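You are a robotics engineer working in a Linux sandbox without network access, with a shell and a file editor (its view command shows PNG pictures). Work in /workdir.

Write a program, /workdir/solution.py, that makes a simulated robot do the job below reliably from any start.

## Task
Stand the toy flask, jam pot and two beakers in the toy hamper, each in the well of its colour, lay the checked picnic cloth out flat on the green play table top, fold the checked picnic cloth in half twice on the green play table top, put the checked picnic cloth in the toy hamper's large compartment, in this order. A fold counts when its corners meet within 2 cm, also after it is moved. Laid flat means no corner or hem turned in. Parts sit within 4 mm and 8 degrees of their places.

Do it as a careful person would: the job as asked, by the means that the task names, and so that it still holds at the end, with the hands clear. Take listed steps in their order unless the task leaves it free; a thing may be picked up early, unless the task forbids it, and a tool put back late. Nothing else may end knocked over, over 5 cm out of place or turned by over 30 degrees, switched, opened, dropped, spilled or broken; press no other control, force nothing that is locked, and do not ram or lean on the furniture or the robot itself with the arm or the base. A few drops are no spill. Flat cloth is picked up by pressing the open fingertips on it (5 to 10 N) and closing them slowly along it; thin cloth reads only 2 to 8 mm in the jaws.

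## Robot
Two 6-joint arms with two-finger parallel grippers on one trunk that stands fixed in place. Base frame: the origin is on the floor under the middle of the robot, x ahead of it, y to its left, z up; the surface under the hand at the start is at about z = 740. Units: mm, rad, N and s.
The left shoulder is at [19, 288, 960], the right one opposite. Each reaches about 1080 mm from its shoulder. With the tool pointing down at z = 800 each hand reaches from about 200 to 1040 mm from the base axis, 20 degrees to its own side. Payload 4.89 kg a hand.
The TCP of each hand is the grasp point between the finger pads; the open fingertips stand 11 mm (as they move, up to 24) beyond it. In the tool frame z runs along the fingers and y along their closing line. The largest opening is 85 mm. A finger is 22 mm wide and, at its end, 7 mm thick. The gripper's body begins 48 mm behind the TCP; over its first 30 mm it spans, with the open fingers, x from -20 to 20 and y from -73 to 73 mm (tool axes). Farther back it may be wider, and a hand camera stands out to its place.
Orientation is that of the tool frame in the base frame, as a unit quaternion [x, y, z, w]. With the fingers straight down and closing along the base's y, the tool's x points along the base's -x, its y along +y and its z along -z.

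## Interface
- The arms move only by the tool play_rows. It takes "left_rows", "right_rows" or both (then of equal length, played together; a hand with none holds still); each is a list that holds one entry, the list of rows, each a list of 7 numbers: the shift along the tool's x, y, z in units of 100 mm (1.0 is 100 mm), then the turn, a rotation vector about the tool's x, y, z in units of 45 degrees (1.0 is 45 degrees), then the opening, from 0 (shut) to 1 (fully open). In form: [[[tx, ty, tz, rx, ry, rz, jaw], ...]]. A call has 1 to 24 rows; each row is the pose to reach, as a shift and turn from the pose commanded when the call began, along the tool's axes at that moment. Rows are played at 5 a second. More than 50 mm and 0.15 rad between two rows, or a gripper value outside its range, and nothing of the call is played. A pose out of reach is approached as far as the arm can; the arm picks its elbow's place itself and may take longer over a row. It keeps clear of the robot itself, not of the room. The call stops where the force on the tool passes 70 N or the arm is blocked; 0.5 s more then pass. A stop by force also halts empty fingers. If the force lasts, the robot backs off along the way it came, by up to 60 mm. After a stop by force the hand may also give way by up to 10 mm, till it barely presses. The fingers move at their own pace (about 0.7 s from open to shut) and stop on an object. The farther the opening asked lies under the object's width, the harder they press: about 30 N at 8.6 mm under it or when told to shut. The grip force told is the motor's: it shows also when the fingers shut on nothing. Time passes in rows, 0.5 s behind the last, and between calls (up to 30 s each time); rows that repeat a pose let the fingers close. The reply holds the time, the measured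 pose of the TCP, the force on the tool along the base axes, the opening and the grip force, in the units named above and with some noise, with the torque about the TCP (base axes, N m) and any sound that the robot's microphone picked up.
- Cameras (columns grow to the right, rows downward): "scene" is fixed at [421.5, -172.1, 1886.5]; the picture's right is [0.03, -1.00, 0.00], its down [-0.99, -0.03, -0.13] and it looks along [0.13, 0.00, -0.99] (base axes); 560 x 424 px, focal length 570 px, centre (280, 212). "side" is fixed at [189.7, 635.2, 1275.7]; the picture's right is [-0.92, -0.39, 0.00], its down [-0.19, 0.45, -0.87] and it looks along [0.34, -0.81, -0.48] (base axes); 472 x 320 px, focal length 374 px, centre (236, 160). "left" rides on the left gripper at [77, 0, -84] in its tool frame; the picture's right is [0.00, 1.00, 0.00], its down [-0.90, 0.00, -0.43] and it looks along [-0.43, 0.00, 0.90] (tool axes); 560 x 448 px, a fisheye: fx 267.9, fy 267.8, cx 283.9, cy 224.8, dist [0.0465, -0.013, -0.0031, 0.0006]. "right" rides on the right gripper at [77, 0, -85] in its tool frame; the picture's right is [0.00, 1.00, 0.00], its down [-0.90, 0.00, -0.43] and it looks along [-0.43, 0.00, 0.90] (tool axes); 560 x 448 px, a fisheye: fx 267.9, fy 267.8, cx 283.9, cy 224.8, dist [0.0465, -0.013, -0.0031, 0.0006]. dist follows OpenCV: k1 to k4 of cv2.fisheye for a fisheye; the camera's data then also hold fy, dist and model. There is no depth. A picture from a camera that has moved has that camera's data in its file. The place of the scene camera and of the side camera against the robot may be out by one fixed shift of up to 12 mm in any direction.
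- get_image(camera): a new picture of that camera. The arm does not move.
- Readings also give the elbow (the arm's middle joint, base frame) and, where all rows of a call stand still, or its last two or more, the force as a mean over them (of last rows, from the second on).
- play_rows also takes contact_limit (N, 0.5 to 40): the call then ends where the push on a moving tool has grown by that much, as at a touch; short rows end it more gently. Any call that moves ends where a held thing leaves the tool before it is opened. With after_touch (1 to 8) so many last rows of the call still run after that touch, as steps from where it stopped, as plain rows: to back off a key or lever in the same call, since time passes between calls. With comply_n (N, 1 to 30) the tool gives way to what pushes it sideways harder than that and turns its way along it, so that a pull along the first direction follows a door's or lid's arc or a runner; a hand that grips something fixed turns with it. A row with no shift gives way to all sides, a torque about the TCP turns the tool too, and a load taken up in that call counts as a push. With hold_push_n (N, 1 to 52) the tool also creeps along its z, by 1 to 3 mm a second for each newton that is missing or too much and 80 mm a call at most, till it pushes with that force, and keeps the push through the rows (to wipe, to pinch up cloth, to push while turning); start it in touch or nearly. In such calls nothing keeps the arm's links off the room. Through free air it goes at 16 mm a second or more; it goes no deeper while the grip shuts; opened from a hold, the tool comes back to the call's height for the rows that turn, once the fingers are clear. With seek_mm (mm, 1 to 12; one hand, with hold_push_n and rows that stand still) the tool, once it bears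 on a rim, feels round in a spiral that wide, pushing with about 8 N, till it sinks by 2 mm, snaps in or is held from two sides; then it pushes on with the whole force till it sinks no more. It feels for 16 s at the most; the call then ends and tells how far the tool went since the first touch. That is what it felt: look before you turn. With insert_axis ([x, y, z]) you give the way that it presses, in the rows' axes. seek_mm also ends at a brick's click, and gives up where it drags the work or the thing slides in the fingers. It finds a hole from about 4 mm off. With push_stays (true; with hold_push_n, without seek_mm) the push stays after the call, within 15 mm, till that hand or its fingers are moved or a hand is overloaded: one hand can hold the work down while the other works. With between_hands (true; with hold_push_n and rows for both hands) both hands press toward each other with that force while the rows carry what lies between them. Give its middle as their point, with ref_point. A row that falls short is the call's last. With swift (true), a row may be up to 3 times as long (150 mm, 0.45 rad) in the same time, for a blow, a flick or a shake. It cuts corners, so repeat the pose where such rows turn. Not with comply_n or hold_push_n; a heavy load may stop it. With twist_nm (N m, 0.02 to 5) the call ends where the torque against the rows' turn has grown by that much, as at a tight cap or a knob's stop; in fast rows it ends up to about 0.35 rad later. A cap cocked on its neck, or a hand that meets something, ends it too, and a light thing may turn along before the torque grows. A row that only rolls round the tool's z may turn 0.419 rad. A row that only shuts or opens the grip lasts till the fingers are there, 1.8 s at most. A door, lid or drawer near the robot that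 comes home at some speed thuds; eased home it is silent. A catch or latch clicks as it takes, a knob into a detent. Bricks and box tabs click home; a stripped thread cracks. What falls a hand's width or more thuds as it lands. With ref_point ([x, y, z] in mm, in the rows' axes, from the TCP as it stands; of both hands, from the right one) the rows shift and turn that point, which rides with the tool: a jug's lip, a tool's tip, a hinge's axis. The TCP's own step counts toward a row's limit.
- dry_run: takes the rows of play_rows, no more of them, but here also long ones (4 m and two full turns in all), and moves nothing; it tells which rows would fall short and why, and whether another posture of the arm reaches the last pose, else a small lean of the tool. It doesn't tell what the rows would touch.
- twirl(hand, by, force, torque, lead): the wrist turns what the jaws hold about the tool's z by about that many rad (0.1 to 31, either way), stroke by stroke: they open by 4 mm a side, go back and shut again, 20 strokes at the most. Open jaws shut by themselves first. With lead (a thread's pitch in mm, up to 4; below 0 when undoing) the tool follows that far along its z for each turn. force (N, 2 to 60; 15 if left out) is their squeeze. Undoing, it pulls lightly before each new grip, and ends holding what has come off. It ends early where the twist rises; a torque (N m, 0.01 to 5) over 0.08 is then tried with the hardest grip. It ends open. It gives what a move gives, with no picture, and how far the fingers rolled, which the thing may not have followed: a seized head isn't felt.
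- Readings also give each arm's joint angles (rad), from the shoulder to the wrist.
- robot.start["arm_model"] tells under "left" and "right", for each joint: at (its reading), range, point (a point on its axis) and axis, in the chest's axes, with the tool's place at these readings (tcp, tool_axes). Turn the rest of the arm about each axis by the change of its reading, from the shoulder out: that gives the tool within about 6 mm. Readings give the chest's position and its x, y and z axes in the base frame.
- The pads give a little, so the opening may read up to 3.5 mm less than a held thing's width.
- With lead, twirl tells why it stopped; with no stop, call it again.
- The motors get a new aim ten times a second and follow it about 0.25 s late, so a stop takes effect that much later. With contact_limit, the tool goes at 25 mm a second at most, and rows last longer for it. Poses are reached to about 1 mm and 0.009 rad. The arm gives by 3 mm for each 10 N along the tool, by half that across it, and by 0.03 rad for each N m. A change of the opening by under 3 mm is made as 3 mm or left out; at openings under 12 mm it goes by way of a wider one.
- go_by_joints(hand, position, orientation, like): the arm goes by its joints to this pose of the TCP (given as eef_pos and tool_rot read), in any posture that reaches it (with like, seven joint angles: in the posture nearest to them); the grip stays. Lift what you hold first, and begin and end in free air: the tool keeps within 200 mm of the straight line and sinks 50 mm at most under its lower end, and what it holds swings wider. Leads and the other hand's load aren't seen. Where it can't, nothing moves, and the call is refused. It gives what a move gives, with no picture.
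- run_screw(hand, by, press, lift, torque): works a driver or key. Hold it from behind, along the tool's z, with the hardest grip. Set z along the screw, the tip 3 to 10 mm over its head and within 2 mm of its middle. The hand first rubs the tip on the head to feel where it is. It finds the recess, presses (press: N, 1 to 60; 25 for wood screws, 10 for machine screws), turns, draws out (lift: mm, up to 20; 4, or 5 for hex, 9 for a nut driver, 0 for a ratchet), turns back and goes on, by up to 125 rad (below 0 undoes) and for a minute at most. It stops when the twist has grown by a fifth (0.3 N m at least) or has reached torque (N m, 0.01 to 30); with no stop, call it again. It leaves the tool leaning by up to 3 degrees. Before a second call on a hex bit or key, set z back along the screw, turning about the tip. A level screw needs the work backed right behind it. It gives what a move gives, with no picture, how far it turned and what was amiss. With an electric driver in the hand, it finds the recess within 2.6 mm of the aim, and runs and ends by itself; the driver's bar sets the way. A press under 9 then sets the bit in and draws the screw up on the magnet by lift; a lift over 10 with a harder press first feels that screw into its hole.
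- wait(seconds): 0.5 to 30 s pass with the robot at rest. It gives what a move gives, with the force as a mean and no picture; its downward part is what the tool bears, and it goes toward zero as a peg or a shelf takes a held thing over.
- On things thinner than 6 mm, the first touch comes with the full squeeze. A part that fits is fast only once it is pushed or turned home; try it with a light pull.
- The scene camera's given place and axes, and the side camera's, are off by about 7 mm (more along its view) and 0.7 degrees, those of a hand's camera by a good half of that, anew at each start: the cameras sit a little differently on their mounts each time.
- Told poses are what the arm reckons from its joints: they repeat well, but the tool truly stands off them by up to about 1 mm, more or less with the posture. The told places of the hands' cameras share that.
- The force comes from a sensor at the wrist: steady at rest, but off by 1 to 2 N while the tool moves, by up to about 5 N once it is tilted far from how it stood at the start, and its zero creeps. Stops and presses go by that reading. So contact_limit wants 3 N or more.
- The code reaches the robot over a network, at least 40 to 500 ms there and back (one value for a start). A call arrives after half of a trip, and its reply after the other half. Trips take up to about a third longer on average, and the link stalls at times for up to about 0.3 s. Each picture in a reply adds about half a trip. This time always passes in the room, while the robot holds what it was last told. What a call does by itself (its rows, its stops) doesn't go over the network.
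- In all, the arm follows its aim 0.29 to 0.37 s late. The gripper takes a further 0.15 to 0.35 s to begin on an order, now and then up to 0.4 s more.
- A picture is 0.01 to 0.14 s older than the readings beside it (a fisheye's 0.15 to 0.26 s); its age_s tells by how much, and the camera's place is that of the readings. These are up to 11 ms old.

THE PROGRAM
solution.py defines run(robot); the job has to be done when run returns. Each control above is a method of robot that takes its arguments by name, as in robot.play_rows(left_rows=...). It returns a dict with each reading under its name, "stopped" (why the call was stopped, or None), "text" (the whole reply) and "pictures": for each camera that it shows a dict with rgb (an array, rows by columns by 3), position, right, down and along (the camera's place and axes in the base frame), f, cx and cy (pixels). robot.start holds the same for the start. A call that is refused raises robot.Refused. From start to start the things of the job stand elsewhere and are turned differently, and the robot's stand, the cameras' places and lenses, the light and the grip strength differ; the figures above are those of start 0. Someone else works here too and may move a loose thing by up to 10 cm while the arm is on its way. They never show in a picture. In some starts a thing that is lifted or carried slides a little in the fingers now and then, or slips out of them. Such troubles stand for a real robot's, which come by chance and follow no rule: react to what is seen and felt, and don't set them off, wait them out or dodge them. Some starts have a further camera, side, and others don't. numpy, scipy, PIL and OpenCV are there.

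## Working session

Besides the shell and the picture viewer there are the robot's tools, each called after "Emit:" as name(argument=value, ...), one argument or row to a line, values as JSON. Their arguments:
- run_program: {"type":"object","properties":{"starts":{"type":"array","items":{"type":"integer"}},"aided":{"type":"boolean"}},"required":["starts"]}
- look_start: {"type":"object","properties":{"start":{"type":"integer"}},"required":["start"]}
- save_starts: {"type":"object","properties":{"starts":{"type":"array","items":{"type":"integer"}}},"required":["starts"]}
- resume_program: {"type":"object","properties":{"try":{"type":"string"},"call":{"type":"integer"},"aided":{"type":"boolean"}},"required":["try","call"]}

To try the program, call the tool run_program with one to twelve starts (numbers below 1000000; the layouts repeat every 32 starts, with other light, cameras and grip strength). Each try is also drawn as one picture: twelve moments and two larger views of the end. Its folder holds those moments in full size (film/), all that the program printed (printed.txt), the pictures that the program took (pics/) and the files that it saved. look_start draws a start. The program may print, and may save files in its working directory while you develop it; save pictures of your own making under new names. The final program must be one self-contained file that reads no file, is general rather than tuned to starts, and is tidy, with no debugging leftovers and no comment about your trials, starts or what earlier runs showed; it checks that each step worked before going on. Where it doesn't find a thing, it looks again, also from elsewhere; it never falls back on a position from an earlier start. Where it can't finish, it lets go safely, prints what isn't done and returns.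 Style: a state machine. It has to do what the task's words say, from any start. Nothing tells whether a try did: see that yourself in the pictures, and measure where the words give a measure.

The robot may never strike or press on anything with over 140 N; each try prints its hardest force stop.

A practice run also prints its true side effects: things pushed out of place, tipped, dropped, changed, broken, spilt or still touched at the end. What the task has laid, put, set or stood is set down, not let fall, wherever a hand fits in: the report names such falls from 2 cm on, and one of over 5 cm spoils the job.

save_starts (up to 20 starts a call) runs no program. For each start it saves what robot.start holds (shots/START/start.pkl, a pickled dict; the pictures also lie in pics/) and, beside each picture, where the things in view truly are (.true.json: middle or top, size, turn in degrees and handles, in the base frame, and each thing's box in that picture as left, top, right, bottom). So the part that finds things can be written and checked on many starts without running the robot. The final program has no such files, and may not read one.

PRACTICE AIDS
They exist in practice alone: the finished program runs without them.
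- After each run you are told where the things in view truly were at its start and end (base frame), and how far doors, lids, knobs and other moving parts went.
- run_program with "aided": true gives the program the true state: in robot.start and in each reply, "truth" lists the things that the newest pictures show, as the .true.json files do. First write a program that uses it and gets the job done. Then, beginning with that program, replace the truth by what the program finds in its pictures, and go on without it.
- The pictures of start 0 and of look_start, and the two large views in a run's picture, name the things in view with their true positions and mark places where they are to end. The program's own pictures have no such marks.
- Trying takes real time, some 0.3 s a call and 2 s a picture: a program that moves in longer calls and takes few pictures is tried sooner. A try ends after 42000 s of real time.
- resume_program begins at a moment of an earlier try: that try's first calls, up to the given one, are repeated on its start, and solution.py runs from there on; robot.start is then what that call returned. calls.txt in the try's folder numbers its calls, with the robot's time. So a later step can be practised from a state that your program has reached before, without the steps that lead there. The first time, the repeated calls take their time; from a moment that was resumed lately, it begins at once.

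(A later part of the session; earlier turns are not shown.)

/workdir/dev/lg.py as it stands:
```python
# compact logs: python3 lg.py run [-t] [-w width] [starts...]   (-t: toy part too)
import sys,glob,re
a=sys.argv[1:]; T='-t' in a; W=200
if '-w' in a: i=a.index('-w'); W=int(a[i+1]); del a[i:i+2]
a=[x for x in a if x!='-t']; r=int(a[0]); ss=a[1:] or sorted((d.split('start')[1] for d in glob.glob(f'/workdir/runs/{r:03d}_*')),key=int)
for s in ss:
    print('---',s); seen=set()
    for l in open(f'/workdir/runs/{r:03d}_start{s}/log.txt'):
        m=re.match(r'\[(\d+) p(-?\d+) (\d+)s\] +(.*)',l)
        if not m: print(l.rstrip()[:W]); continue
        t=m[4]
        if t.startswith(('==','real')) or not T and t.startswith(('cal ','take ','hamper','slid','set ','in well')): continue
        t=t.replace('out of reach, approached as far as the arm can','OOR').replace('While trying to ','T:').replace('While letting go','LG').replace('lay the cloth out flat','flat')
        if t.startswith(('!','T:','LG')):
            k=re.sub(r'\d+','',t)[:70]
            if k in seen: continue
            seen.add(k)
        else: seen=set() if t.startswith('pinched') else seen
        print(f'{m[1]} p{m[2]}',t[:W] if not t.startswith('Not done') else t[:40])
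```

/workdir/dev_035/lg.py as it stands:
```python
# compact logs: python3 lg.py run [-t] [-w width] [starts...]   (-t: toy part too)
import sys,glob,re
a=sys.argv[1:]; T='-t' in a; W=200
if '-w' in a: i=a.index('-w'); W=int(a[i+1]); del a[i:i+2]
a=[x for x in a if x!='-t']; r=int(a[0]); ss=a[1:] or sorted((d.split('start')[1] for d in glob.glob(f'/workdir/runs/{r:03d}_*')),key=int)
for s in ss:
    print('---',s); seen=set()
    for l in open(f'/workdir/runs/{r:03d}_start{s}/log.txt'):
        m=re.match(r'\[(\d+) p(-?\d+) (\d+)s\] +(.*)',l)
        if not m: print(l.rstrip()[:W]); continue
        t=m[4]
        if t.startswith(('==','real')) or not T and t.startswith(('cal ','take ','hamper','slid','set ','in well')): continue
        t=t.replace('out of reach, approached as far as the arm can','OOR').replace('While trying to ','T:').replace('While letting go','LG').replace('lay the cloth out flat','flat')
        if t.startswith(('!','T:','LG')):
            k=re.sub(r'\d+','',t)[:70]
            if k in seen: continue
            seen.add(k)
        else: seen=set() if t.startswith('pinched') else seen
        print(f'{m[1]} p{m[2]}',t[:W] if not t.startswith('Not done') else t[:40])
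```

Emit:
run_program(
  starts=[24,2,14,15,4,5,12,9,20,1,30,16],
  aided=true,
)

```text
start 24: the program ran to its end; ended at 834 s after 360 calls; force stops 0; side effects: none; picture: runs/037_start24/film.png
truly, at the start (base frame, mm): toy flask middle [355.0, -280.0, 781.0], turned -99.0 degrees; toy beaker middle [560.0, -306.0, 765.0], turned -76.0 degrees; toy beaker middle [471.0, -333.0, 765.0], turned -63.0 degrees; toy jam pot middle [665.0, -337.0, 764.0], turned 173.0 degrees; checked picnic cloth middle [465.0, -483.0, 762.0], its own corners [[388.0, -485.0, 741.0], [413.0, -385.0, 741.0], [447.0, -454.0, 755.0], [470.0, -566.0, 741.0]], 21% lying open; green play table top top [575.0, -385.0, 740.0], turned 90.0 degrees; toy hamper's large compartment top [532.0, -117.0, 744.0], turned 90.0 degrees; toy hamper middle [500.0, -117.0, 755.0], turned -90.0 degrees
truly, at the end (base frame, mm): toy flask middle [402.0, -46.0, 785.0], turned -103.0 degrees; toy beaker middle [402.0, -93.0, 769.0], turned -80.0 degrees; toy beaker middle [402.0, -142.0, 769.0], turned -66.0 degrees; toy jam pot middle [402.0, -190.0, 768.0], turned 175.0 degrees; checked picnic cloth middle [455.0, -388.0, 741.0], its own corners [[601.0, -461.0, 746.0], [311.0, -457.0, 738.0], [313.0, -457.0, 737.0], [603.0, -456.0, 741.0]], 53% lying open; green play table top top [575.0, -385.0, 740.0], turned 90.0 degrees; toy hamper's large compartment top [531.0, -117.0, 744.0], turned 90.0 degrees; small yellow t-shirt middle [427.0, 370.0, 762.0], its own corners (two of the hem, then the upper outer ends) [[376.0, 347.0, 743.0], [431.0, 376.0, 742.0], [459.0, 308.0, 741.0], [383.0, 485.0, 741.0]], the middle of its top edge [472.0, 405.0, 742.0], 22%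 lying open; toy hamper middle [500.0, -117.0, 755.0], turned -90.0 degrees

start 2: the program ran to its end; ended at 718 s after 279 calls; force stops 0; side effects: none; picture: runs/037_start2/film.png
truly, at the start (base frame, mm): toy flask middle [683.0, -126.0, 781.0], turned 132.0 degrees; toy beaker middle [592.0, -89.0, 765.0], turned 163.0 degrees; toy beaker middle [381.0, -66.0, 765.0], turned 7.0 degrees; toy jam pot middle [479.0, -95.0, 764.0], turned 16.0 degrees; checked picnic cloth middle [496.0, -244.0, 761.0], its own corners [[431.0, -256.0, 741.0], [406.0, -186.0, 741.0], [459.0, -204.0, 774.0], [534.0, -340.0, 741.0]], 20% lying open; green play table top top [575.0, -185.0, 740.0], turned 90.0 degrees; toy hamper's large compartment top [531.0, 83.0, 744.0], turned 90.0 degrees; toy hamper middle [500.0, 83.0, 755.0], turned -90.0 degrees
truly, at the end (base frame, mm): toy flask middle [403.0, 154.0, 785.0], turned 128.0 degrees; toy beaker middle [402.0, 106.0, 769.0], turned 165.0 degrees; toy beaker middle [402.0, 58.0, 769.0], turned 3.0 degrees; toy jam pot middle [403.0, 11.0, 768.0], turned 11.0 degrees; checked picnic cloth middle [457.0, -182.0, 742.0], its own corners [[308.0, -109.0, 742.0], [315.0, -110.0, 740.0], [608.0, -117.0, 741.0], [598.0, -115.0, 742.0]], 51% lying open; green play table top top [575.0, -185.0, 740.0], turned 90.0 degrees; toy hamper's large compartment top [531.0, 83.0, 744.0], turned 90.0 degrees; small yellow t-shirt middle [426.0, 570.0, 762.0], its own corners (two of the hem, then the upper outer ends) [[376.0, 547.0, 743.0], [431.0, 576.0, 742.0], [459.0, 508.0, 741.0], [383.0, 685.0, 741.0]], the middle of its top edge [472.0, 605.0, 742.0], 22% lying open; toy hamper middle [500.0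, 83.0, 755.0], turned -90.0 degrees

start 14: the program ran to its end; ended at 705 s after 297 calls; force stops 0; side effects: none; picture: runs/037_start14/film.png
truly, at the start (base frame, mm): toy flask middle [778.0, -351.0, 781.0], turned -124.0 degrees; toy beaker middle [708.0, -382.0, 765.0], turned 151.0 degrees; toy beaker middle [571.0, -341.0, 765.0], turned -112.0 degrees; toy jam pot middle [662.0, -319.0, 764.0], turned -85.0 degrees; checked picnic cloth middle [654.0, -569.0, 761.0], its own corners [[583.0, -607.0, 741.0], [551.0, -518.0, 741.0], [624.0, -523.0, 744.0], [755.0, -648.0, 743.0]], 27% lying open; green play table top top [725.0, -435.0, 740.0], turned 90.0 degrees; toy hamper's large compartment top [682.0, -167.0, 744.0], turned 90.0 degrees; toy hamper middle [650.0, -167.0, 755.0], turned -90.0 degrees
truly, at the end (base frame, mm): toy flask middle [553.0, -96.0, 785.0], turned -118.0 degrees; toy beaker middle [553.0, -144.0, 769.0], turned 144.0 degrees; toy beaker middle [553.0, -192.0, 769.0], turned -112.0 degrees; toy jam pot middle [553.0, -238.0, 768.0], turned -85.0 degrees; checked picnic cloth middle [616.0, -462.0, 742.0], its own corners [[744.0, -611.0, 747.0], [470.0, -602.0, 747.0], [478.0, -316.0, 742.0], [763.0, -324.0, 744.0]], 92% lying open; green play table top top [725.0, -435.0, 740.0], turned 90.0 degrees; toy hamper's large compartment top [681.0, -167.0, 744.0], turned 90.0 degrees; small yellow t-shirt middle [577.0, 320.0, 762.0], its own corners (two of the hem, then the upper outer ends) [[526.0, 297.0, 743.0], [581.0, 326.0, 742.0], [609.0, 258.0, 741.0], [533.0, 435.0, 741.0]], the middle of its top edge [622.0, 355.0, 742.0], 22% lying open; toy hamper middle [650.0, -167.0, 755.0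], turned -90.0 degrees; folded teal t-shirt middle [550.0, 726.0, 771.0], turned -89.0 degrees; folded purple t-shirt middle [560.0, 730.0, 750.0], turned -91.0 degrees

start 15: the program ran to its end; ended at 692 s after 279 calls; force stops 0; side effects: none; picture: runs/037_start15/film.png
truly, at the start (base frame, mm): toy flask middle [779.0, -178.0, 781.0], turned 133.0 degrees; toy beaker middle [973.0, -121.0, 765.0], turned 107.0 degrees; toy beaker middle [943.0, -181.0, 765.0], turned -150.0 degrees; toy jam pot middle [870.0, -194.0, 764.0], turned -39.0 degrees; checked picnic cloth middle [833.0, -321.0, 759.0], its own corners [[747.0, -332.0, 741.0], [777.0, -232.0, 741.0], [808.0, -249.0, 763.0], [948.0, -388.0, 743.0]], 30% lying open; green play table top top [925.0, -235.0, 740.0], turned 90.0 degrees; toy hamper's large compartment top [881.0, 33.0, 744.0], turned 90.0 degrees; toy hamper middle [850.0, 33.0, 755.0], turned -90.0 degrees
truly, at the end (base frame, mm): toy flask middle [754.0, 106.0, 785.0], turned 136.0 degrees; toy beaker middle [753.0, 58.0, 769.0], turned 156.0 degrees; toy beaker middle [753.0, 10.0, 769.0], turned -86.0 degrees; toy jam pot middle [753.0, -38.0, 768.0], turned -36.0 degrees; checked picnic cloth middle [780.0, -278.0, 748.0], its own corners [[779.0, -251.0, 743.0], [868.0, -454.0, 741.0], [851.0, -233.0, 746.0], [683.0, -122.0, 741.0]], 64% lying open; green play table top top [925.0, -235.0, 740.0], turned 90.0 degrees; toy hamper's large compartment top [882.0, 35.0, 744.0], turned 90.0 degrees; small yellow t-shirt middle [776.0, 520.0, 762.0], its own corners (two of the hem, then the upper outer ends) [[726.0, 497.0, 743.0], [781.0, 526.0, 742.0], [809.0, 458.0, 741.0], [733.0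, 635.0, 741.0]], the middle of its top edge [822.0, 555.0, 742.0], 22% lying open

start 4: the program ran to its end; ended at 569 s after 242 calls; force stops 0; side effects: none; picture: runs/037_start4/film.png
truly, at the start (base frame, mm): toy flask middle [645.0, -123.0, 781.0], turned 75.0 degrees; toy beaker middle [862.0, -76.0, 765.0], turned -175.0 degrees; toy beaker middle [986.0, -96.0, 765.0], turned 81.0 degrees; toy jam pot middle [737.0, -74.0, 764.0], turned 153.0 degrees; checked picnic cloth middle [786.0, -278.0, 763.0], its own corners [[710.0, -275.0, 741.0], [727.0, -185.0, 741.0], [747.0, -226.0, 749.0], [875.0, -387.0, 748.0]], 23% lying open; green play table top top [875.0, -185.0, 740.0], turned 90.0 degrees; toy hamper's large compartment top [831.0, 83.0, 744.0], turned 90.0 degrees; toy hamper middle [800.0, 83.0, 755.0], turned -90.0 degrees
truly, at the end (base frame, mm): toy flask middle [703.0, 155.0, 785.0], turned 66.0 degrees; toy beaker middle [703.0, 106.0, 769.0], turned -169.0 degrees; toy beaker middle [703.0, 58.0, 769.0], turned 128.0 degrees; toy jam pot middle [703.0, 11.0, 768.0], turned 159.0 degrees; checked picnic cloth middle [832.0, 78.0, 750.0], its own corners [[764.0, 149.0, 744.0], [878.0, 33.0, 761.0], [751.0, 142.0, 756.0], [773.0, 158.0, 756.0]], 26% lying open; green play table top top [875.0, -185.0, 740.0], turned 90.0 degrees; toy hamper's large compartment top [831.0, 83.0, 744.0], turned 90.0 degrees; small yellow t-shirt middle [727.0, 570.0, 762.0], its own corners (two of the hem, then the upper outer ends) [[676.0, 547.0, 743.0], [731.0, 576.0, 742.0], [759.0, 508.0, 741.0], [683.0, 685.0, 741.0]], the middle of its top edge [772.0, 605.0, 742.0], 22% lying open

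start 5: the program ran to its end; ended at 656 s after 261 calls; force stops 0; side effects: picnic cloth on the floor; picture: runs/037_start5/film.png
truly, at the start (base frame, mm): toy flask middle [610.0, -220.0, 781.0], turned 97.0 degrees; toy beaker middle [679.0, -183.0, 765.0], turned -143.0 degrees; toy beaker middle [774.0, -210.0, 765.0], turned -156.0 degrees; toy jam pot middle [841.0, -168.0, 764.0], turned -29.0 degrees; checked picnic cloth middle [818.0, -364.0, 762.0], its own corners [[751.0, -401.0, 741.0], [728.0, -313.0, 741.0], [784.0, -341.0, 744.0], [866.0, -443.0, 741.0]], 21% lying open; green play table top top [825.0, -285.0, 740.0], turned 90.0 degrees; toy hamper's large compartment top [782.0, -17.0, 744.0], turned 90.0 degrees; toy hamper middle [750.0, -17.0, 755.0], turned -90.0 degrees
truly, at the end (base frame, mm): toy flask middle [653.0, 56.0, 785.0], turned 99.0 degrees; toy beaker middle [653.0, 7.0, 769.0], turned -143.0 degrees; toy beaker middle [653.0, -41.0, 769.0], turned -144.0 degrees; toy jam pot middle [653.0, -89.0, 768.0], turned -26.0 degrees; checked picnic cloth middle [599.0, -379.0, 6.0], its own corners [[505.0, -273.0, 1.0], [550.0, -556.0, 1.0], [747.0, -437.0, 5.0], [564.0, -227.0, 1.0]], 54% lying open; green play table top top [825.0, -285.0, 740.0], turned 90.0 degrees; toy hamper's large compartment top [782.0, -17.0, 744.0], turned 90.0 degrees; small yellow t-shirt middle [677.0, 470.0, 762.0], its own corners (two of the hem, then the upper outer ends) [[626.0, 447.0, 743.0], [681.0, 476.0, 742.0], [709.0, 408.0, 741.0], [633.0, 585.0, 741.0]], the middle of its top edge [722.0, 505.0, 742.0], 22% lying open

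start 12: the program ran to its end; ended at 668 s after 271 calls; force stops 0; side effects: none; picture: runs/037_start12/film.png
truly, at the start (base frame, mm): toy flask middle [558.0, -242.0, 781.0], turned 27.0 degrees; toy beaker middle [898.0, -214.0, 765.0], turned 152.0 degrees; toy beaker middle [836.0, -203.0, 765.0], turned -69.0 degrees; toy jam pot middle [698.0, -206.0, 764.0], turned -159.0 degrees; checked picnic cloth middle [706.0, -433.0, 760.0], its own corners [[630.0, -442.0, 741.0], [640.0, -353.0, 741.0], [670.0, -359.0, 742.0], [726.0, -537.0, 741.0]], 23% lying open; green play table top top [775.0, -285.0, 740.0], turned 90.0 degrees; toy hamper's large compartment top [732.0, -17.0, 744.0], turned 90.0 degrees; toy hamper middle [700.0, -17.0, 755.0], turned -90.0 degrees
truly, at the end (base frame, mm): toy flask middle [603.0, 54.0, 785.0], turned 29.0 degrees; toy beaker middle [603.0, 7.0, 769.0], turned 114.0 degrees; toy beaker middle [603.0, -42.0, 769.0], turned -62.0 degrees; toy jam pot middle [603.0, -89.0, 768.0], turned -156.0 degrees; checked picnic cloth middle [696.0, -283.0, 743.0], its own corners [[811.0, -452.0, 741.0], [846.0, -172.0, 743.0], [559.0, -130.0, 742.0], [664.0, -307.0, 743.0]], 83% lying open; green play table top top [775.0, -285.0, 740.0], turned 90.0 degrees; toy hamper's large compartment top [732.0, -17.0, 744.0], turned 90.0 degrees; small yellow t-shirt middle [627.0, 470.0, 762.0], its own corners (two of the hem, then the upper outer ends) [[576.0, 447.0, 743.0], [631.0, 476.0, 742.0], [659.0, 408.0, 741.0], [583.0, 585.0, 741.0]], the middle of its top edge [672.0, 505.0, 742.0], 22% lying open

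start 9: the program ran to its end; ended at 697 s after 293 calls; force stops 0; side effects: none; picture: runs/037_start9/film.png
truly, at the start (base frame, mm): toy flask middle [670.0, -88.0, 781.0], turned -102.0 degrees; toy beaker middle [586.0, -127.0, 765.0], turned -43.0 degrees; toy beaker middle [732.0, -94.0, 765.0], turned -129.0 degrees; toy jam pot middle [867.0, -138.0, 764.0], turned 53.0 degrees; checked picnic cloth middle [725.0, -345.0, 762.0], its own corners [[641.0, -361.0, 741.0], [627.0, -273.0, 741.0], [698.0, -295.0, 741.0], [808.0, -406.0, 741.0]], 25% lying open; green play table top top [775.0, -185.0, 740.0], turned 90.0 degrees; toy hamper's large compartment top [731.0, 83.0, 744.0], turned 90.0 degrees; toy hamper middle [700.0, 83.0, 755.0], turned -90.0 degrees
truly, at the end (base frame, mm): toy flask middle [603.0, 154.0, 785.0], turned -144.0 degrees; toy beaker middle [602.0, 106.0, 769.0], turned -39.0 degrees; toy beaker middle [602.0, 58.0, 769.0], turned -138.0 degrees; toy jam pot middle [602.0, 9.0, 768.0], turned 54.0 degrees; checked picnic cloth middle [727.0, 87.0, 749.0], its own corners [[745.0, 35.0, 760.0], [665.0, 149.0, 744.0], [655.0, 158.0, 752.0], [647.0, 155.0, 747.0]], 26% lying open; green play table top top [775.0, -185.0, 740.0], turned 90.0 degrees; toy hamper's large compartment top [731.0, 82.0, 744.0], turned 90.0 degrees; small yellow t-shirt middle [627.0, 570.0, 762.0], its own corners (two of the hem, then the upper outer ends) [[576.0, 547.0, 743.0], [631.0, 576.0, 742.0], [659.0, 508.0, 741.0], [583.0, 685.0, 741.0]], the middle of its top edge [672.0, 605.0, 742.0], 22% lying open

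start 20: the program ran to its end; ended at 701 s after 277 calls; force stops 0; side effects: none; picture: runs/037_start20/film.png
truly, at the start (base frame, mm): toy flask middle [853.0, -128.0, 781.0], turned -115.0 degrees; toy beaker middle [651.0, -120.0, 765.0], turned -17.0 degrees; toy beaker middle [762.0, -111.0, 765.0], turned -35.0 degrees; toy jam pot middle [933.0, -57.0, 764.0], turned -91.0 degrees; checked picnic cloth middle [688.0, -284.0, 764.0], its own corners [[614.0, -299.0, 741.0], [612.0, -212.0, 741.0], [645.0, -242.0, 747.0], [797.0, -363.0, 746.0]], 19% lying open; green play table top top [825.0, -185.0, 740.0], turned 90.0 degrees; toy hamper's large compartment top [781.0, 83.0, 744.0], turned 90.0 degrees; toy hamper middle [750.0, 83.0, 755.0], turned -90.0 degrees
truly, at the end (base frame, mm): toy flask middle [653.0, 154.0, 785.0], turned -115.0 degrees; toy beaker middle [653.0, 106.0, 769.0], turned -24.0 degrees; toy beaker middle [653.0, 58.0, 769.0], turned -38.0 degrees; toy jam pot middle [652.0, 10.0, 768.0], turned -35.0 degrees; checked picnic cloth middle [736.0, -180.0, 745.0], its own corners [[664.0, -47.0, 749.0], [877.0, -42.0, 748.0], [877.0, -326.0, 745.0], [597.0, -303.0, 741.0]], 89% lying open; green play table top top [825.0, -185.0, 740.0], turned 90.0 degrees; toy hamper's large compartment top [781.0, 82.0, 744.0], turned 90.0 degrees; small yellow t-shirt middle [677.0, 570.0, 762.0], its own corners (two of the hem, then the upper outer ends) [[626.0, 547.0, 743.0], [681.0, 576.0, 742.0], [709.0, 508.0, 741.0], [633.0, 685.0, 741.0]], the middle of its top edge [722.0, 605.0, 742.0], 22% lying open

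start 1: the program ran to its end; ended at 689 s after 252 calls; force stops 0; side effects: none; picture: runs/037_start1/film.png
truly, at the start (base frame, mm): toy flask middle [726.0, -188.0, 781.0], turned -13.0 degrees; toy beaker middle [792.0, -191.0, 765.0], turned -81.0 degrees; toy beaker middle [918.0, -211.0, 765.0], turned 153.0 degrees; toy jam pot middle [839.0, -129.0, 764.0], turned 139.0 degrees; checked picnic cloth middle [797.0, -394.0, 759.0], its own corners [[714.0, -389.0, 741.0], [720.0, -306.0, 741.0], [773.0, -361.0, 777.0], [864.0, -497.0, 741.0]], 26% lying open; green play table top top [825.0, -235.0, 740.0], turned 90.0 degrees; toy hamper's large compartment top [781.0, 33.0, 744.0], turned 90.0 degrees; toy hamper middle [750.0, 33.0, 755.0], turned -90.0 degrees
truly, at the end (base frame, mm): toy flask middle [652.0, 106.0, 785.0], turned -45.0 degrees; toy beaker middle [653.0, 57.0, 769.0], turned -72.0 degrees; toy beaker middle [652.0, 10.0, 769.0], turned 148.0 degrees; toy jam pot middle [653.0, -37.0, 768.0], turned 139.0 degrees; checked picnic cloth middle [761.0, -252.0, 745.0], its own corners [[720.0, -290.0, 747.0], [590.0, -344.0, 744.0], [871.0, -402.0, 742.0], [874.0, -121.0, 741.0]], 68% lying open; green play table top top [825.0, -235.0, 740.0], turned 90.0 degrees; toy hamper's large compartment top [781.0, 34.0, 744.0], turned 90.0 degrees; small yellow t-shirt middle [676.0, 520.0, 762.0], its own corners (two of the hem, then the upper outer ends) [[626.0, 497.0, 743.0], [681.0, 526.0, 742.0], [709.0, 458.0, 741.0], [633.0, 635.0, 741.0]], the middle of its top edge [722.0, 555.0, 742.0], 22% lying open

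start 30: the program ran to its end; ended at 567 s after 245 calls; force stops 0; side effects: none; picture: runs/037_start30/film.png
truly, at the start (base frame, mm): toy flask middle [469.0, -226.0, 781.0], turned -65.0 degrees; toy beaker middle [624.0, -231.0, 765.0], turned 148.0 degrees; toy beaker middle [553.0, -190.0, 765.0], turned 81.0 degrees; toy jam pot middle [724.0, -240.0, 764.0], turned -108.0 degrees; checked picnic cloth middle [539.0, -430.0, 761.0], its own corners [[464.0, -455.0, 741.0], [431.0, -377.0, 741.0], [480.0, -404.0, 782.0], [643.0, -490.0, 742.0]], 22% lying open; green play table top top [675.0, -285.0, 740.0], turned 90.0 degrees; toy hamper's large compartment top [632.0, -17.0, 744.0], turned 90.0 degrees; toy hamper middle [600.0, -17.0, 755.0], turned -90.0 degrees
truly, at the end (base frame, mm): toy flask middle [503.0, 55.0, 785.0], turned -69.0 degrees; toy beaker middle [503.0, 7.0, 769.0], turned 150.0 degrees; toy beaker middle [503.0, -41.0, 769.0], turned 77.0 degrees; toy jam pot middle [503.0, -89.0, 768.0], turned -114.0 degrees; checked picnic cloth middle [622.0, -17.0, 747.0], its own corners [[554.0, 51.0, 754.0], [551.0, 50.0, 753.0], [558.0, 44.0, 753.0], [551.0, 49.0, 754.0]], 26% lying open; green play table top top [675.0, -285.0, 740.0], turned 90.0 degrees; toy hamper's large compartment top [631.0, -17.0, 744.0], turned 90.0 degrees; small yellow t-shirt middle [527.0, 470.0, 762.0], its own corners (two of the hem, then the upper outer ends) [[476.0, 447.0, 743.0], [531.0, 476.0, 742.0], [559.0, 408.0, 741.0], [483.0, 585.0, 741.0]], the middle of its top edge [572.0, 505.0, 742.0], 22% lying open

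start 16: the program ran to its end; ended at 686 s after 270 calls; force stops 0; side effects: none; picture: runs/037_start16/film.png
truly, at the start (base frame, mm): toy flask middle [713.0, -103.0, 781.0], turned -72.0 degrees; toy beaker middle [567.0, -72.0, 765.0], turned 79.0 degrees; toy beaker middle [788.0, -72.0, 765.0], turned 84.0 degrees; toy jam pot middle [626.0, -75.0, 764.0], turned 60.0 degrees; checked picnic cloth middle [577.0, -288.0, 760.0], its own corners [[510.0, -315.0, 741.0], [488.0, -227.0, 741.0], [527.0, -230.0, 741.0], [663.0, -340.0, 741.0]], 21% lying open; green play table top top [725.0, -185.0, 740.0], turned 90.0 degrees; toy hamper's large compartment top [681.0, 83.0, 744.0], turned 90.0 degrees; toy hamper middle [650.0, 83.0, 755.0], turned -90.0 degrees
truly, at the end (base frame, mm): toy flask middle [554.0, 155.0, 785.0], turned -77.0 degrees; toy beaker middle [553.0, 107.0, 769.0], turned 73.0 degrees; toy beaker middle [553.0, 59.0, 769.0], turned 87.0 degrees; toy jam pot middle [553.0, 12.0, 768.0], turned 4.0 degrees; checked picnic cloth middle [626.0, -162.0, 742.0], its own corners [[502.0, -15.0, 741.0], [793.0, -54.0, 741.0], [738.0, -335.0, 742.0], [459.0, -269.0, 743.0]], 91% lying open; green play table top top [725.0, -185.0, 740.0], turned 90.0 degrees; toy hamper's large compartment top [682.0, 83.0, 744.0], turned 90.0 degrees; small yellow t-shirt middle [577.0, 570.0, 762.0], its own corners (two of the hem, then the upper outer ends) [[526.0, 547.0, 743.0], [581.0, 576.0, 742.0], [609.0, 508.0, 741.0], [533.0, 685.0, 741.0]], the middle of its top edge [622.0, 605.0, 742.0], 22% lying open
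```

```bash
cd /workdir; cat dev/lc.sh; cd dev; python3 held.py 037 | cut -c1-200
```

```text
python3 /workdir/dev/lg.py "$@" -w 220 | grep -v -e ' laid ' -e ' taut ' -e 'moved?' -e ' opened ' -e 'shaken' | sed -E 's/SEE ([-0-9]+,[-0-9]+,[-0-9]+ ){4}/SEE /; s/ True \[/ [/; s/ of \[.*//; s/ merit [-0-9.]+//; s/pinched (\[[^]]*\]) \[\(.(.)., ([0-9.]+), [^)]*\)(, \(.(.)., ([0-9.]+), [^)]*\))?\]/pin \1 \3 \6/; s/\. +/ /g; s/ share/ sh/; s/; the commanded.*//; s/stretched/str/; s/\[\([-0-9.]+, [-0-9.]+\), \([-0-9.]+, [-0-9.]+\)\]$//' | awk '{ if ($3=="CHOSE"||$3=="pin"||$3=="str"||$3=="pulled") { $1="";$2=""; printf " |%s", $0 } else printf "\n%s", $0 }'; echo
1 p35 c0 z0  1 laid 280 z 6 -> 290 z 1 | c1 z0  1 laid 281 z 1 -> 291 z 1 hem 238->288 lead 0 out [-89, 87]  [2.4, 2.1] [(r, 2.4, 0.6, 0.0), (l, 2.1, 4.5, 0.4)] open 0.96
1 p42 c0 z0  1 laid 285 z 1 -> 290 z 4 | c1 z0  1 laid 278 z 1 -> 293 z 1 hem 216->288 lead 0 out [-91, 88]  [2.4, 1.5] [(r, 2.4, 0.6, 0.0), (l, 1.5, 3.1, 0.2)] open 0.97
1 p70 c2 z0  1 laid 272 z 6 -> 286 z 2 | c3 z0  1 laid 201 z14 -> 228 z 1 hem 241->281 lead 0 out [-96, 20]  [2.4, 3.6] [(r, 2.4, 1.5, 0.0), (l, 3.6, 3.2, 0.0)] open 0.68
12 p42 c3 z0  1 laid 155 z 1 -> 177 z 1 | c2 z0  1 laid 275 z 1 -> 276 z 5 hem 208->288 lead -165 out [69, -91] S [2.3, 2.1] [(r, 2.3, 3.0, 0.0), (l, 2.1, 2.1, 0.0)] open 0.83
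12 p46 c2 z0  4 laid 283 z10 -> 292 z 3 | c1 z0  1 laid 248 z 1 -> 288 z 1 hem 240->289 lead 0 out [-4, 85]  [2.3, 5.7] [(r, 2.1, 2.6, 0.0), (l, 5.7, 1.4, 0.0)] open 0.96
12 p51 c3 z0  1 laid 259 z 4 -> 278 z10 | c2 z0  3 laid 247 z 1 -> 273 z 5 hem 256->289 lead 0 out [-3, 88]  [2.7, 2.1] [(r, 2.3, 2.4, 0.0), (l, 2.1, 1.2, 0.0)] open 0.94
12 p58 c0 z0  2 laid 235 z 1 -> 284 z 3 | c3 z0  1 laid 251 z 2 -> 261 z 1 hem 258->269 lead 0 out [-87, 1]  [5.7, 2.1] [(r, 2.1, 2.4, 0.0), (l, 2.1, 1.4, 0.0)] open 0.84
12 p65 c1 z0  1 laid 226 z 1 -> 259 z 1 | c0 z0  2 laid 278 z 1 -> 283 z 1 hem 244->260 lead 0 out [-92, 14]  [10.5, 2.3] [(r, 10.5, 2.0, 0.0), (l, 2.3, 1.2, 0.0)] open 0.9
14 p43 c3 z0  3 laid 245 z 1 -> 281 z 3 | c0 z0  8 laid 252 z 2 -> 260 z 6 hem 253->290 lead -180 out [-1, -84] S [2.3, 2.0] [(r, 2.3, 2.5, 0.0), (l, 2.0, 1.4, 0.0)] open 0.96
14 p64 c0 z0 12 laid 263 z 8 -> 272 z 9 | c3 z0  6 laid 232 z 1 -> 281 z 3 hem 254->261 lead 0 out [-92, 42]  [2.3, 3.3] [(r, 2.3, 2.7, 0.0), (l, 2.6, 7.0, 0.6)] open 0.92
15 p53 c3 z0  1 laid 279 z 3 -> 291 z 1 | c2 z0  1 laid 274 z 6 -> 293 z 1 hem 195->269 lead 0 out [-65, 76] S [1.9, 1.9] [(r, 1.9, 4.0, 0.2), (l, 1.9, 3.9, 0.2)] open 0.96
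15 p62 c2 z0  1 laid 273 z 4 -> 282 z 1 | c1 z0 -10 laid 219 z 1 -> 227 z 5 hem 230->290 lead -180 out [93, -90]  [1.9, 4.3] [(r, 1.9, 1.8, 0.0), (l, 1.9, 6.0, 0.5)] open 0.91
15 p65 c3 z0  1 laid 270 z 1 -> 292 z 1 | c2 z0  1 laid 236 z 5 -> 282 z 4 hem 232->285 lead -90 out [81, -47]  [2.9, 1.6] [(r, 2.9, 1.5, 0.0), (l, 1.6, 6.0, 0.6)] open 0.95
16 p41 c3 z0 10 laid 255 z 1 -> 260 z 5 | c0 z0  1 laid 240 z27 -> 246 z 1 hem 215->287 lead -119 out [92, -100] S [4.3, 8.4] [(r, 2.3, 3.2, 0.0), (l, 8.1, 2.2, 0.0)] open 0.79
16 p49 c3 z0  4 laid 276 z 1 -> 283 z 6 | c2 z0 18 laid 271 z 9 -> 269 z 3 hem 234->287 lead 0 out [-93, 98] S [2.0, 4.9] [(r, 2.0, 2.5, 0.0), (l, 4.3, 5.5, 0.4)] open 0.94
16 p58 c3 z0  6 laid 278 z 1 -> 285 z 5 | c2 z0  2 laid 280 z 1 -> 285 z 1 hem 223->292 lead 0 out [-93, 95]  [2.3, 3.5] [(r, 2.3, 2.7, 0.0), (l, 2.0, 1.1, 0.0)] open 0.95
16 p65 c1 z0  0 laid 236 z 1 -> 287 z 1 | c2 z0  1 laid 285 z 0 -> 287 z 1 hem 235->263 lead 0 out [-90, 0]  [2.0, 2.3] [(r, 2.0, 2.3, 0.0), (l, 2.3, 1.8, 0.0)] open 0.95
2 p51 c2 z0  1 laid 274 z 6 -> 282 z11 | c1 z0  1 laid 223 z 1 -> 260 z 1 hem 246->280 lead 0 out [-26, 85] S [2.0, 8.0] [(r, 2.0, 3.3, 0.0), (l, 8.0, 2.3, 0.0)] open 0.91
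20 p43 c2 z0  4 laid 255 z 0 -> 270 z 8 | c3 z0  1 laid 271 z 2 -> 278 z 1 hem 215->289 lead -90 out [86, -87]  [2.4, 2.4] [(r, 2.4, 2.7, 0.0), (l, 2.4, 1.7, 0.0)] open 0.96
20 p51 c2 z0  4 laid 278 z 4 -> 290 z 8 | c1 z0  8 laid 263 z12 -> 268 z 9 hem 224->285 lead 0 out [-88, 99]  [2.4, 3.1] [(r, 2.4, 2.1, 0.0), (l, 2.7, 4.5, 0.3)] open 0.95
20 p56 c2 z0  8 laid 272 z 4 -> 283 z 5 | c3 z0  1 laid 257 z 5 -> 279 z 2 hem 248->294 lead -90 out [94, -91]  [2.4, 2.4] [(r, 2.4, 2.1, 0.0), (l, 2.0, 3.7, 0.2)] open 0.92
20 p64 c1 z0  8 laid 273 z 8 -> 282 z 9 | c2 z0  4 laid 281 z 2 -> 284 z 4 hem 229->287 lead 0 out [-92, 89]  [2.4, 2.7] [(r, 2.4, 1.4, 0.0), (l, 2.4, 3.6, 0.2)] open 0.95
20 p68 c2 z0  4 laid 269 z 7 -> 284 z 5 | c3 z0  2 laid 253 z 0 -> 264 z 1 hem 215->280 lead -90 out [88, -84] S [2.7, 2.0] [(r, 2.4, 2.5, 0.1), (l, 2.0, 3.5, 0.2)] open 0.89
24 p36 c2 z0  3 laid 283 z 1 -> 284 z 6 | c3 z0  5 laid 276 z 1 -> 284 z 1 hem 216->266 lead 0 out [-92, 93]  [2.3, 2.0] [(r, 2.3, 1.1, 0.0), (l, 2.0, 4.5, 0.4)] open 0.94
30 p43 c2 z0  1 laid 280 z 0 -> 287 z 2 | c1 z0  1 laid 237 z 0 -> 279 z 0 hem 230->271 lead 0 out [6, 90] S [2.4, 3.6] [(r, 2.0, 2.4, 0.0), (l, 2.8, 2.3, 0.0)] open 0.97
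4 p33 c2 z0 13 laid 207 z10 -> 237 z 7 | c1 z0  3 laid 121 z 0 -> 121 z 1 hem 205->244 lead 90 out [-70, 80] S [6.9, 5.1] [(r, 6.3, 4.8, 0.0), (l, 4.8, 3.7, 0.0)] open 0.4
4 p43 c2 z0 -11 laid 279 z 1 -> 286 z 1 | c1 z0  9 laid 248 z 6 -> 260 z 7 hem 225->289 lead 90 out [-85, 89] S [2.1, 2.4] [(r, 2.1, 5.0, 0.2), (l, 2.4, 4.5, 0.2)] open 0.94
5 p36 c3 z0  2 laid 270 z 1 -> 283 z 1 | c2 z0  1 laid 273 z 2 -> 290 z 1 hem 216->287 lead 0 out [-92, 83]  [2.1, 2.1] [(r, 2.1, 1.8, 0.0), (l, 2.1, 7.6, 0.7)] open 0.98
5 p41 c1 z0  1 laid 276 z 5 -> 291 z 1 | c2 z0  1 laid 236 z 1 -> 279 z 1 hem 246->289 lead 0 out [-12, 90]  [2.3, 2.7] [(r, 2.3, 2.5, 0.0), (l, 2.7, 2.2, 0.0)] open 0.96
5 p46 c0 z0 16 laid 274 z25 -> 287 z17 | c1 z0  1 laid 278 z 1 -> 290 z 1 hem 230->279 lead 0 out [-93, 84]  [2.3, 2.1] [(r, 2.3, 1.7, 0.0), (l, 2.1, 2.5, 0.1)] open 0.96
5 p49 c3 z0  1 laid 283 z 8 -> 291 z 1 | c0 z0 10 laid 289 z 0 -> 285 z 1 hem 214->247 lead 0 out [-97, 86]  [2.3, 2.1] [(r, 2.3, 1.7, 0.0), (l, 2.1, 1.7, 0.0)] open 0.94
9 p48 c1 z0  1 laid 281 z 1 -> 287 z 1 | c2 z0  1 laid 201 z 1 -> 253 z 1 hem 258->294 lead 0 out [-8, 87] S [2.4, 2.4] [(r, 2.4, 1.6, 0.0), (l, 2.4, 1.7, 0.0)] open 0.97
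9 p57 c1 z0  2 laid 249 z 1 -> 291 z 2 | c0 z0 -5 laid 266 z 1 -> 277 z 1 hem 241->290 lead 0 out [-1, 90]  [2.4, 2.1] [(r, 2.4, 1.8, 0.0), (l, 2.1, 1.3, 0.0)] open 0.96
```

```bash
cd /workdir; sh dev/lc.sh 037 1 5 20 | cut -c1-330 | sed -n 1,140p
```

```text
--- 1
62 p25 SEE open 0.26 top 62 sh 0.27 [229 147 229 147.] unev 44.2 |  CHOSE [('-', 95, 0.8)] d 0 cost 0.8 swing -2.1 lead 119 out [42] |  pin [2.7] 2.1
81 p29 SEE open 0.41 top 47 sh 0.45 [350 179 350 179.] unev 96.1 |  CHOSE [(3, 83, 1.0), ('-', 101, 1.0)] d 228 cost 2.2 swing -0.3 lead -180 out [56, -106] |  pin [7.5, 10.8] 7.2 10.8 |  str True 194 336 [10.5, 7.2]
105 p34 SEE open 0.79 top 28 sh 0.83 [223 301 270 276.] unev 32.0 |  CHOSE [(0, 93, 1.0), (1, 92, 1.0)] d 292 cost 1.7 swing 0.0 lead 0 out [-89, 87] |  pin [2.4, 2.1] 2.4 2.1
118 p36 SEE open 0.96 top 10 sh 1.01 [292 289 293 288.] unev 9.9
122 p37 stroked - 200 9.9 
125 p38 SEE open 0.91 top 14 sh 0.94 [271 289 297 267.] unev 10.1 |  pulled [3, 2] 263 40
131 p40 SEE open 0.94 top 10 sh 0.99 [289 293 292 274.] unev 7.3 |  CHOSE [(0, 96, 1.0), (1, 94, 1.0)] d 291 cost 1.6 swing -0.1 lead 0 out [-91, 88] |  pin [2.4, 1.5] 2.4 1.5
145 p43 SEE open 0.97 top 11 sh 1.01 [293 292 293 283.] unev 4.2
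145 p43 plan cost 0.4 swing -0.0 lead 0 [ 755 -261.] end leans [0.0, 0.0] |  pin [11.7, 11.1] 2.4 2.4
155 p45 SEE open 0.53 top 11 sh 0.53 [297 150 296 148.] unev 4.1
155 p45 edge [ 574.8 -235 ] overhang [-44.4 -46.3] None
162 p47 SEE open 0.5 top 9 sh 0.53 [295 147 299 150.] unev 2.6
162 p47 edge [ 575.3 -235 ] overhang [-13.7 -14.7] None
168 p49 SEE open 0.5 top 9 sh 0.51 [284 147 291 149.] unev 3.4
168 p49 edge [ 575.1 -235 ] overhang [19 18.2] [298.7 294.6]
173 p50 felt left True x 572.5 off -3.3 [-2.5, 1.7, 0.6]
175 p50 felt right True x 573.9 off -1.0 [-0.8, 0.0, -2.1]
179 p52 under [50.4, 50.4] 560,-322,-9 851,-328,1 849,-331,5 559,-323,-8 open 0.5 top 9
182 p54 shut [2.1, 2.1] 559,-321,8 849,-329,1 847,-332,5 557,-324,11 open 0.5 top 18
184 p55 up 0 702,-319,132 852,-328,1 852,-330,4 702,-323,135 open 0.29 top 135
187 p57 down [2.1, 2.4] 849,-326,20 853,-327,1 853,-330,5 846,-329,22 open 0.26 top 22
192 p58 SEE open 0.27 top 13 sh 0.28 [148 158 152 149.] unev 5.8 |  CHOSE [('-', 88, 1.0)] d 0 cost 0.6 swing -0.2 lead 119 out [-45] |  pin [1.5] 1.5
212 p63 SEE open 0.27 top 38 sh 0.28 [194 86 192 191.] unev 27.0 |  CHOSE [(3, 85, 1.0)] d 0 cost 0.9 swing 2.7 lead 119 out [47] |  pin [2.4] 2.4
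231 p67 SEE open 0.46 top 37 sh 0.47 [302 193 302 193.] unev 107.6 |  CHOSE [(2, 86, 1.0), (3, 85, 0.7)] d 281 cost 2.3 swing -1.1 lead 0 out [-96, 20] |  pin [2.4, 3.6] 2.4 3.6
251 p71 SEE open 0.68 top 29 sh 0.71 [290 278 290 278.] unev 115.0
252 p71 Not done: flat; fold the cloth in half; 
--- 5
60 p25 SEE open 0.21 top 63 sh 0.22 [167 160 167 160.] unev 52.2 |  CHOSE [(1, 91, 1.0)] d 0 cost 0.7 swing -0.2 lead 119 out [44] |  pin [2.3] 2.3
79 p29 SEE open 0.49 top 36 sh 0.51 [387 171 387 171.] unev 102.8 |  CHOSE [(1, 79, 1.0), ('-', 144, 0.0)] d 284 cost 2.8 swing -0.3 lead -180 out [59, -111] |  pin [2.3, 2.3] 2.3 2.3 |  str True 224 336 [2.3, 2.3]
103 p34 SEE open 0.74 top 29 sh 0.79 [203 288 272 292.] unev 29.5 |  pulled ['-', '-'] 179 16
111 p35 SEE open 0.75 top 29 sh 0.77 [204 297 265 277.] unev 26.0 |  CHOSE [(3, 98, 1.0), (2, 98, 0.9)] d 288 cost 2.9 swing 0.5 lead 0 out [-92, 83] |  pin [2.1, 2.1] 2.1 2.1
124 p37 SEE open 0.98 top 19 sh 1.01 [281 296 291 293.] unev 9.4 |  pulled [0, 3] 279 16
132 p39 SEE open 0.98 top 18 sh 1.01 [285 297 290 289.] unev 9.0 |  CHOSE [(1, 95, 1.0), (2, 101, 1.0)] d 291 cost 2.7 swing -1.5 lead 0 out [-12, 90] |  pin [2.3, 2.7] 2.3 2.7
147 p42 SEE open 0.96 top 16 sh 1.01 [295 283 291 294.] unev 8.6 |  pulled [3, 2] 276 16
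155 p44 SEE open 0.98 top 16 sh 1.03 [296 294 294 289.] unev 6.8 |  CHOSE [(0, 97, 1.0), (1, 89, 1.0)] d 285 cost 2.3 swing -1.7 lead 0 out [-93, 84]
159 p45 ! 2.1 2.3 ['stopped in row 3 (left hand): the arm was blocked (hand on the other arm) |  pin [2.3, 2.1] 2.3 2.1
170 p47 SEE open 0.96 top 17 sh 1.00 [292 293 275 293.] unev 19.4 |  pulled [0, 3] 292 16
175 p48 SEE open 0.97 top 10 sh 1.01 [290 292 284 294.] unev 16.0 |  CHOSE [(3, 95, 1.0), (0, 84, 1.0)] d 299 cost 2.0 swing -1.5 lead 0 out [-97, 86] |  pin [2.3, 2.1] 2.3 2.1
189 p50 SEE open 0.94 top 21 sh 0.99 [282 273 295 302.] unev 14.6 |  pulled ['-', 3] 259 16
194 p51 SEE open 0.94 top 25 sh 0.98 [302 278 273 300.] unev 14.1 |  pulled [1, '-'] 274 16
201 p52 SEE open 0.93 top 22 sh 0.98 [305 291 258 297.] unev 15.0
204 p52 stroked - 200 15.0 
207 p53 SEE open 0.54 top -706
209 p54 SEE open 0.54 top -706
211 p55 SEE open 0.54 top -706
213 p56 SEE open 0.54 top -706
215 p57 SEE open 0.54 top -706
215 p57 T:see how the cloth lies: the cloth is not in sight
218 p58 SEE open 0.54 top -706
220 p59 SEE open 0.54 top -706
222 p60 SEE open 0.54 top -706
224 p61 SEE open 0.54 top -706
226 p62 SEE open 0.54 top -706
229 p63 SEE open 0.54 top -706
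231 p64 SEE open 0.54 top -706
233 p65 SEE open 0.54 top -706
235 p66 SEE open 0.54 top -706
237 p67 SEE open 0.54 top -706
240 p68 SEE open 0.54 top -706
242 p69 SEE open 0.54 top -706
244 p70 SEE open 0.54 top -706
246 p71 SEE open 0.54 top -706
248 p72 SEE open 0.54 top -706
251 p73 SEE open 0.54 top -706
253 p74 SEE open 0.54 top -706
255 p75 SEE open 0.54 top -706
257 p76 SEE open 0.54 top -706
259 p77 SEE open 0.54 top -706
261 p77 Not done: flat; fold the cloth in half; 
--- 20
68 p25 SEE open 0.19 top 80 sh 0.19 [195 128 195 128.] unev 62.2 |  CHOSE [(1, 88, 0.8)] d 0 cost 0.5 swing 0.0 lead 119 out [45] |  pin [4.4] 2.7
86 p29 SEE open 0.4 top 41 sh 0.41 [246 201 246 201.] unev 89.6 |  CHOSE [('-', 98, 0.8)] d 0 cost 0.6 swing 1.6 lead 119 out [40] |  pin [3.7] 3.7
104 p33 SEE open 0.37 top 46 sh 0.38 [253 171 253 171.] unev 72.9 |  CHOSE [(0, 87, 1.0)] d 0 cost 0.8 swing -2.9 lead 119 out [-46] |  pin [6.1] 2.4
123 p37 SEE open 0.44 top 33 sh 0.46 [366 162 366 162.] unev 78.3 |  CHOSE [(0, 72, 0.6), ('-', 89, 0.3)] d 304 cost 1.7 swing -0.8 lead 0 out [-100, 64] |  pin [2.4, 2.4] 2.4 2.4 |  str True 210 336 [2.4, 2.4]
147 p42 SEE open 0.71 top 31 sh 0.76 [295 216 280 234.] unev 20.4 |  CHOSE [(2, 96, 1.0), (3, 92, 1.0)] d 287 cost 3.0 swing 1.5 lead -90 out [86, -87] |  pin [2.4, 2.4] 2.4 2.4
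160 p44 SEE open 0.96 top 13 sh 1.00 [294 291 296 280.] unev 17.4 |  pulled [0, 3] 273 16
165 p45 SEE open 0.97 top 11 sh 1.01 [294 290 295 285.] unev 15.9
168 p45 stroked - 200 15.9 
171 p46 SEE open 0.87 top 17 sh 0.93 [294 268 271 282.] unev 14.2 |  pulled [2, 1] 267 16
176 p47 SEE open 0.91 top 11 sh 0.97 [295 286 281 275.] unev 8.2 |  pulled [1, 0] 276 16
182 p49 SEE open 0.93 top 12 sh 0.99 [291 286 292 278.] unev 5.7 |  CHOSE [(2, 88, 1.0), (1, 74, 0.8)] d 289 cost 1.8 swing 0.0 lead 0 out [-88, 99] |  pin [2.4, 3.1] 2.4 2.7
196 p52 SEE open 0.95 top 18 sh 0.98 [291 289 292 274.] unev 6.4 |  pulled [1, '-'] 261 16
202 p54 SEE open 0.97 top 12 sh 1.00 [291 283 292 286.] unev 8.9 |  CHOSE [(2, 88, 1.0), (3, 92, 1.0)] d 289 cost 3.1 swing -0.1 lead -90 out [94, -91] |  pin [2.4, 2.4] 2.4 2.0
216 p57 SEE open 0.92 top 36 sh 0.97 [308 297 257 293.] unev 21.6 |  pulled [1, '-'] 239 16
221 p58 SEE open 0.91 top 30 sh 0.97 [280 297 296 274.] unev 22.0 |  pulled [0, 3] 280 16
226 p59 SEE open 0.93 top 24 sh 0.99 [299 293 278 291.] unev 28.6
229 p59 stroked - 200 28.6 
232 p60 SEE open 0.89 top 23 sh 0.93 [301 297 258 272.] unev 20.8
235 p60 stroked - 200 11.8 
238 p61 SEE open 0.86 top 25 sh 0.90 [277 297 265 265.] unev 14.5 |  pulled [3, 2] 265 16
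243 p62 SEE open 0.9 top 25 sh 0.94 [286 296 262 278.] unev 13.6 |  CHOSE [(1, 94, 1.0), (2, 84, 1.0)] d 292 cost 1.1 swing 0.0 lead 0 out [-92, 89] |  pin [2.4, 2.7] 2.4 2.4
257 p65 SEE open 0.95 top 10 sh 0.98 [282 296 279 290.] unev 9.3 |  CHOSE [(2, 98, 1.0), (3, 94, 1.0)] d 276 cost 1.6 swing 0.0 lead -90 out [88, -84] |  pin [2.7, 2.0] 2.4 2.0 |  str True 196 336 [2.0, 2.4]
276 p69 SEE open 0.89 top 40 sh 0.93 [305 288 255 285.] unev 38.9
277 p69 Not done: flat; fold the cloth in half; 
```

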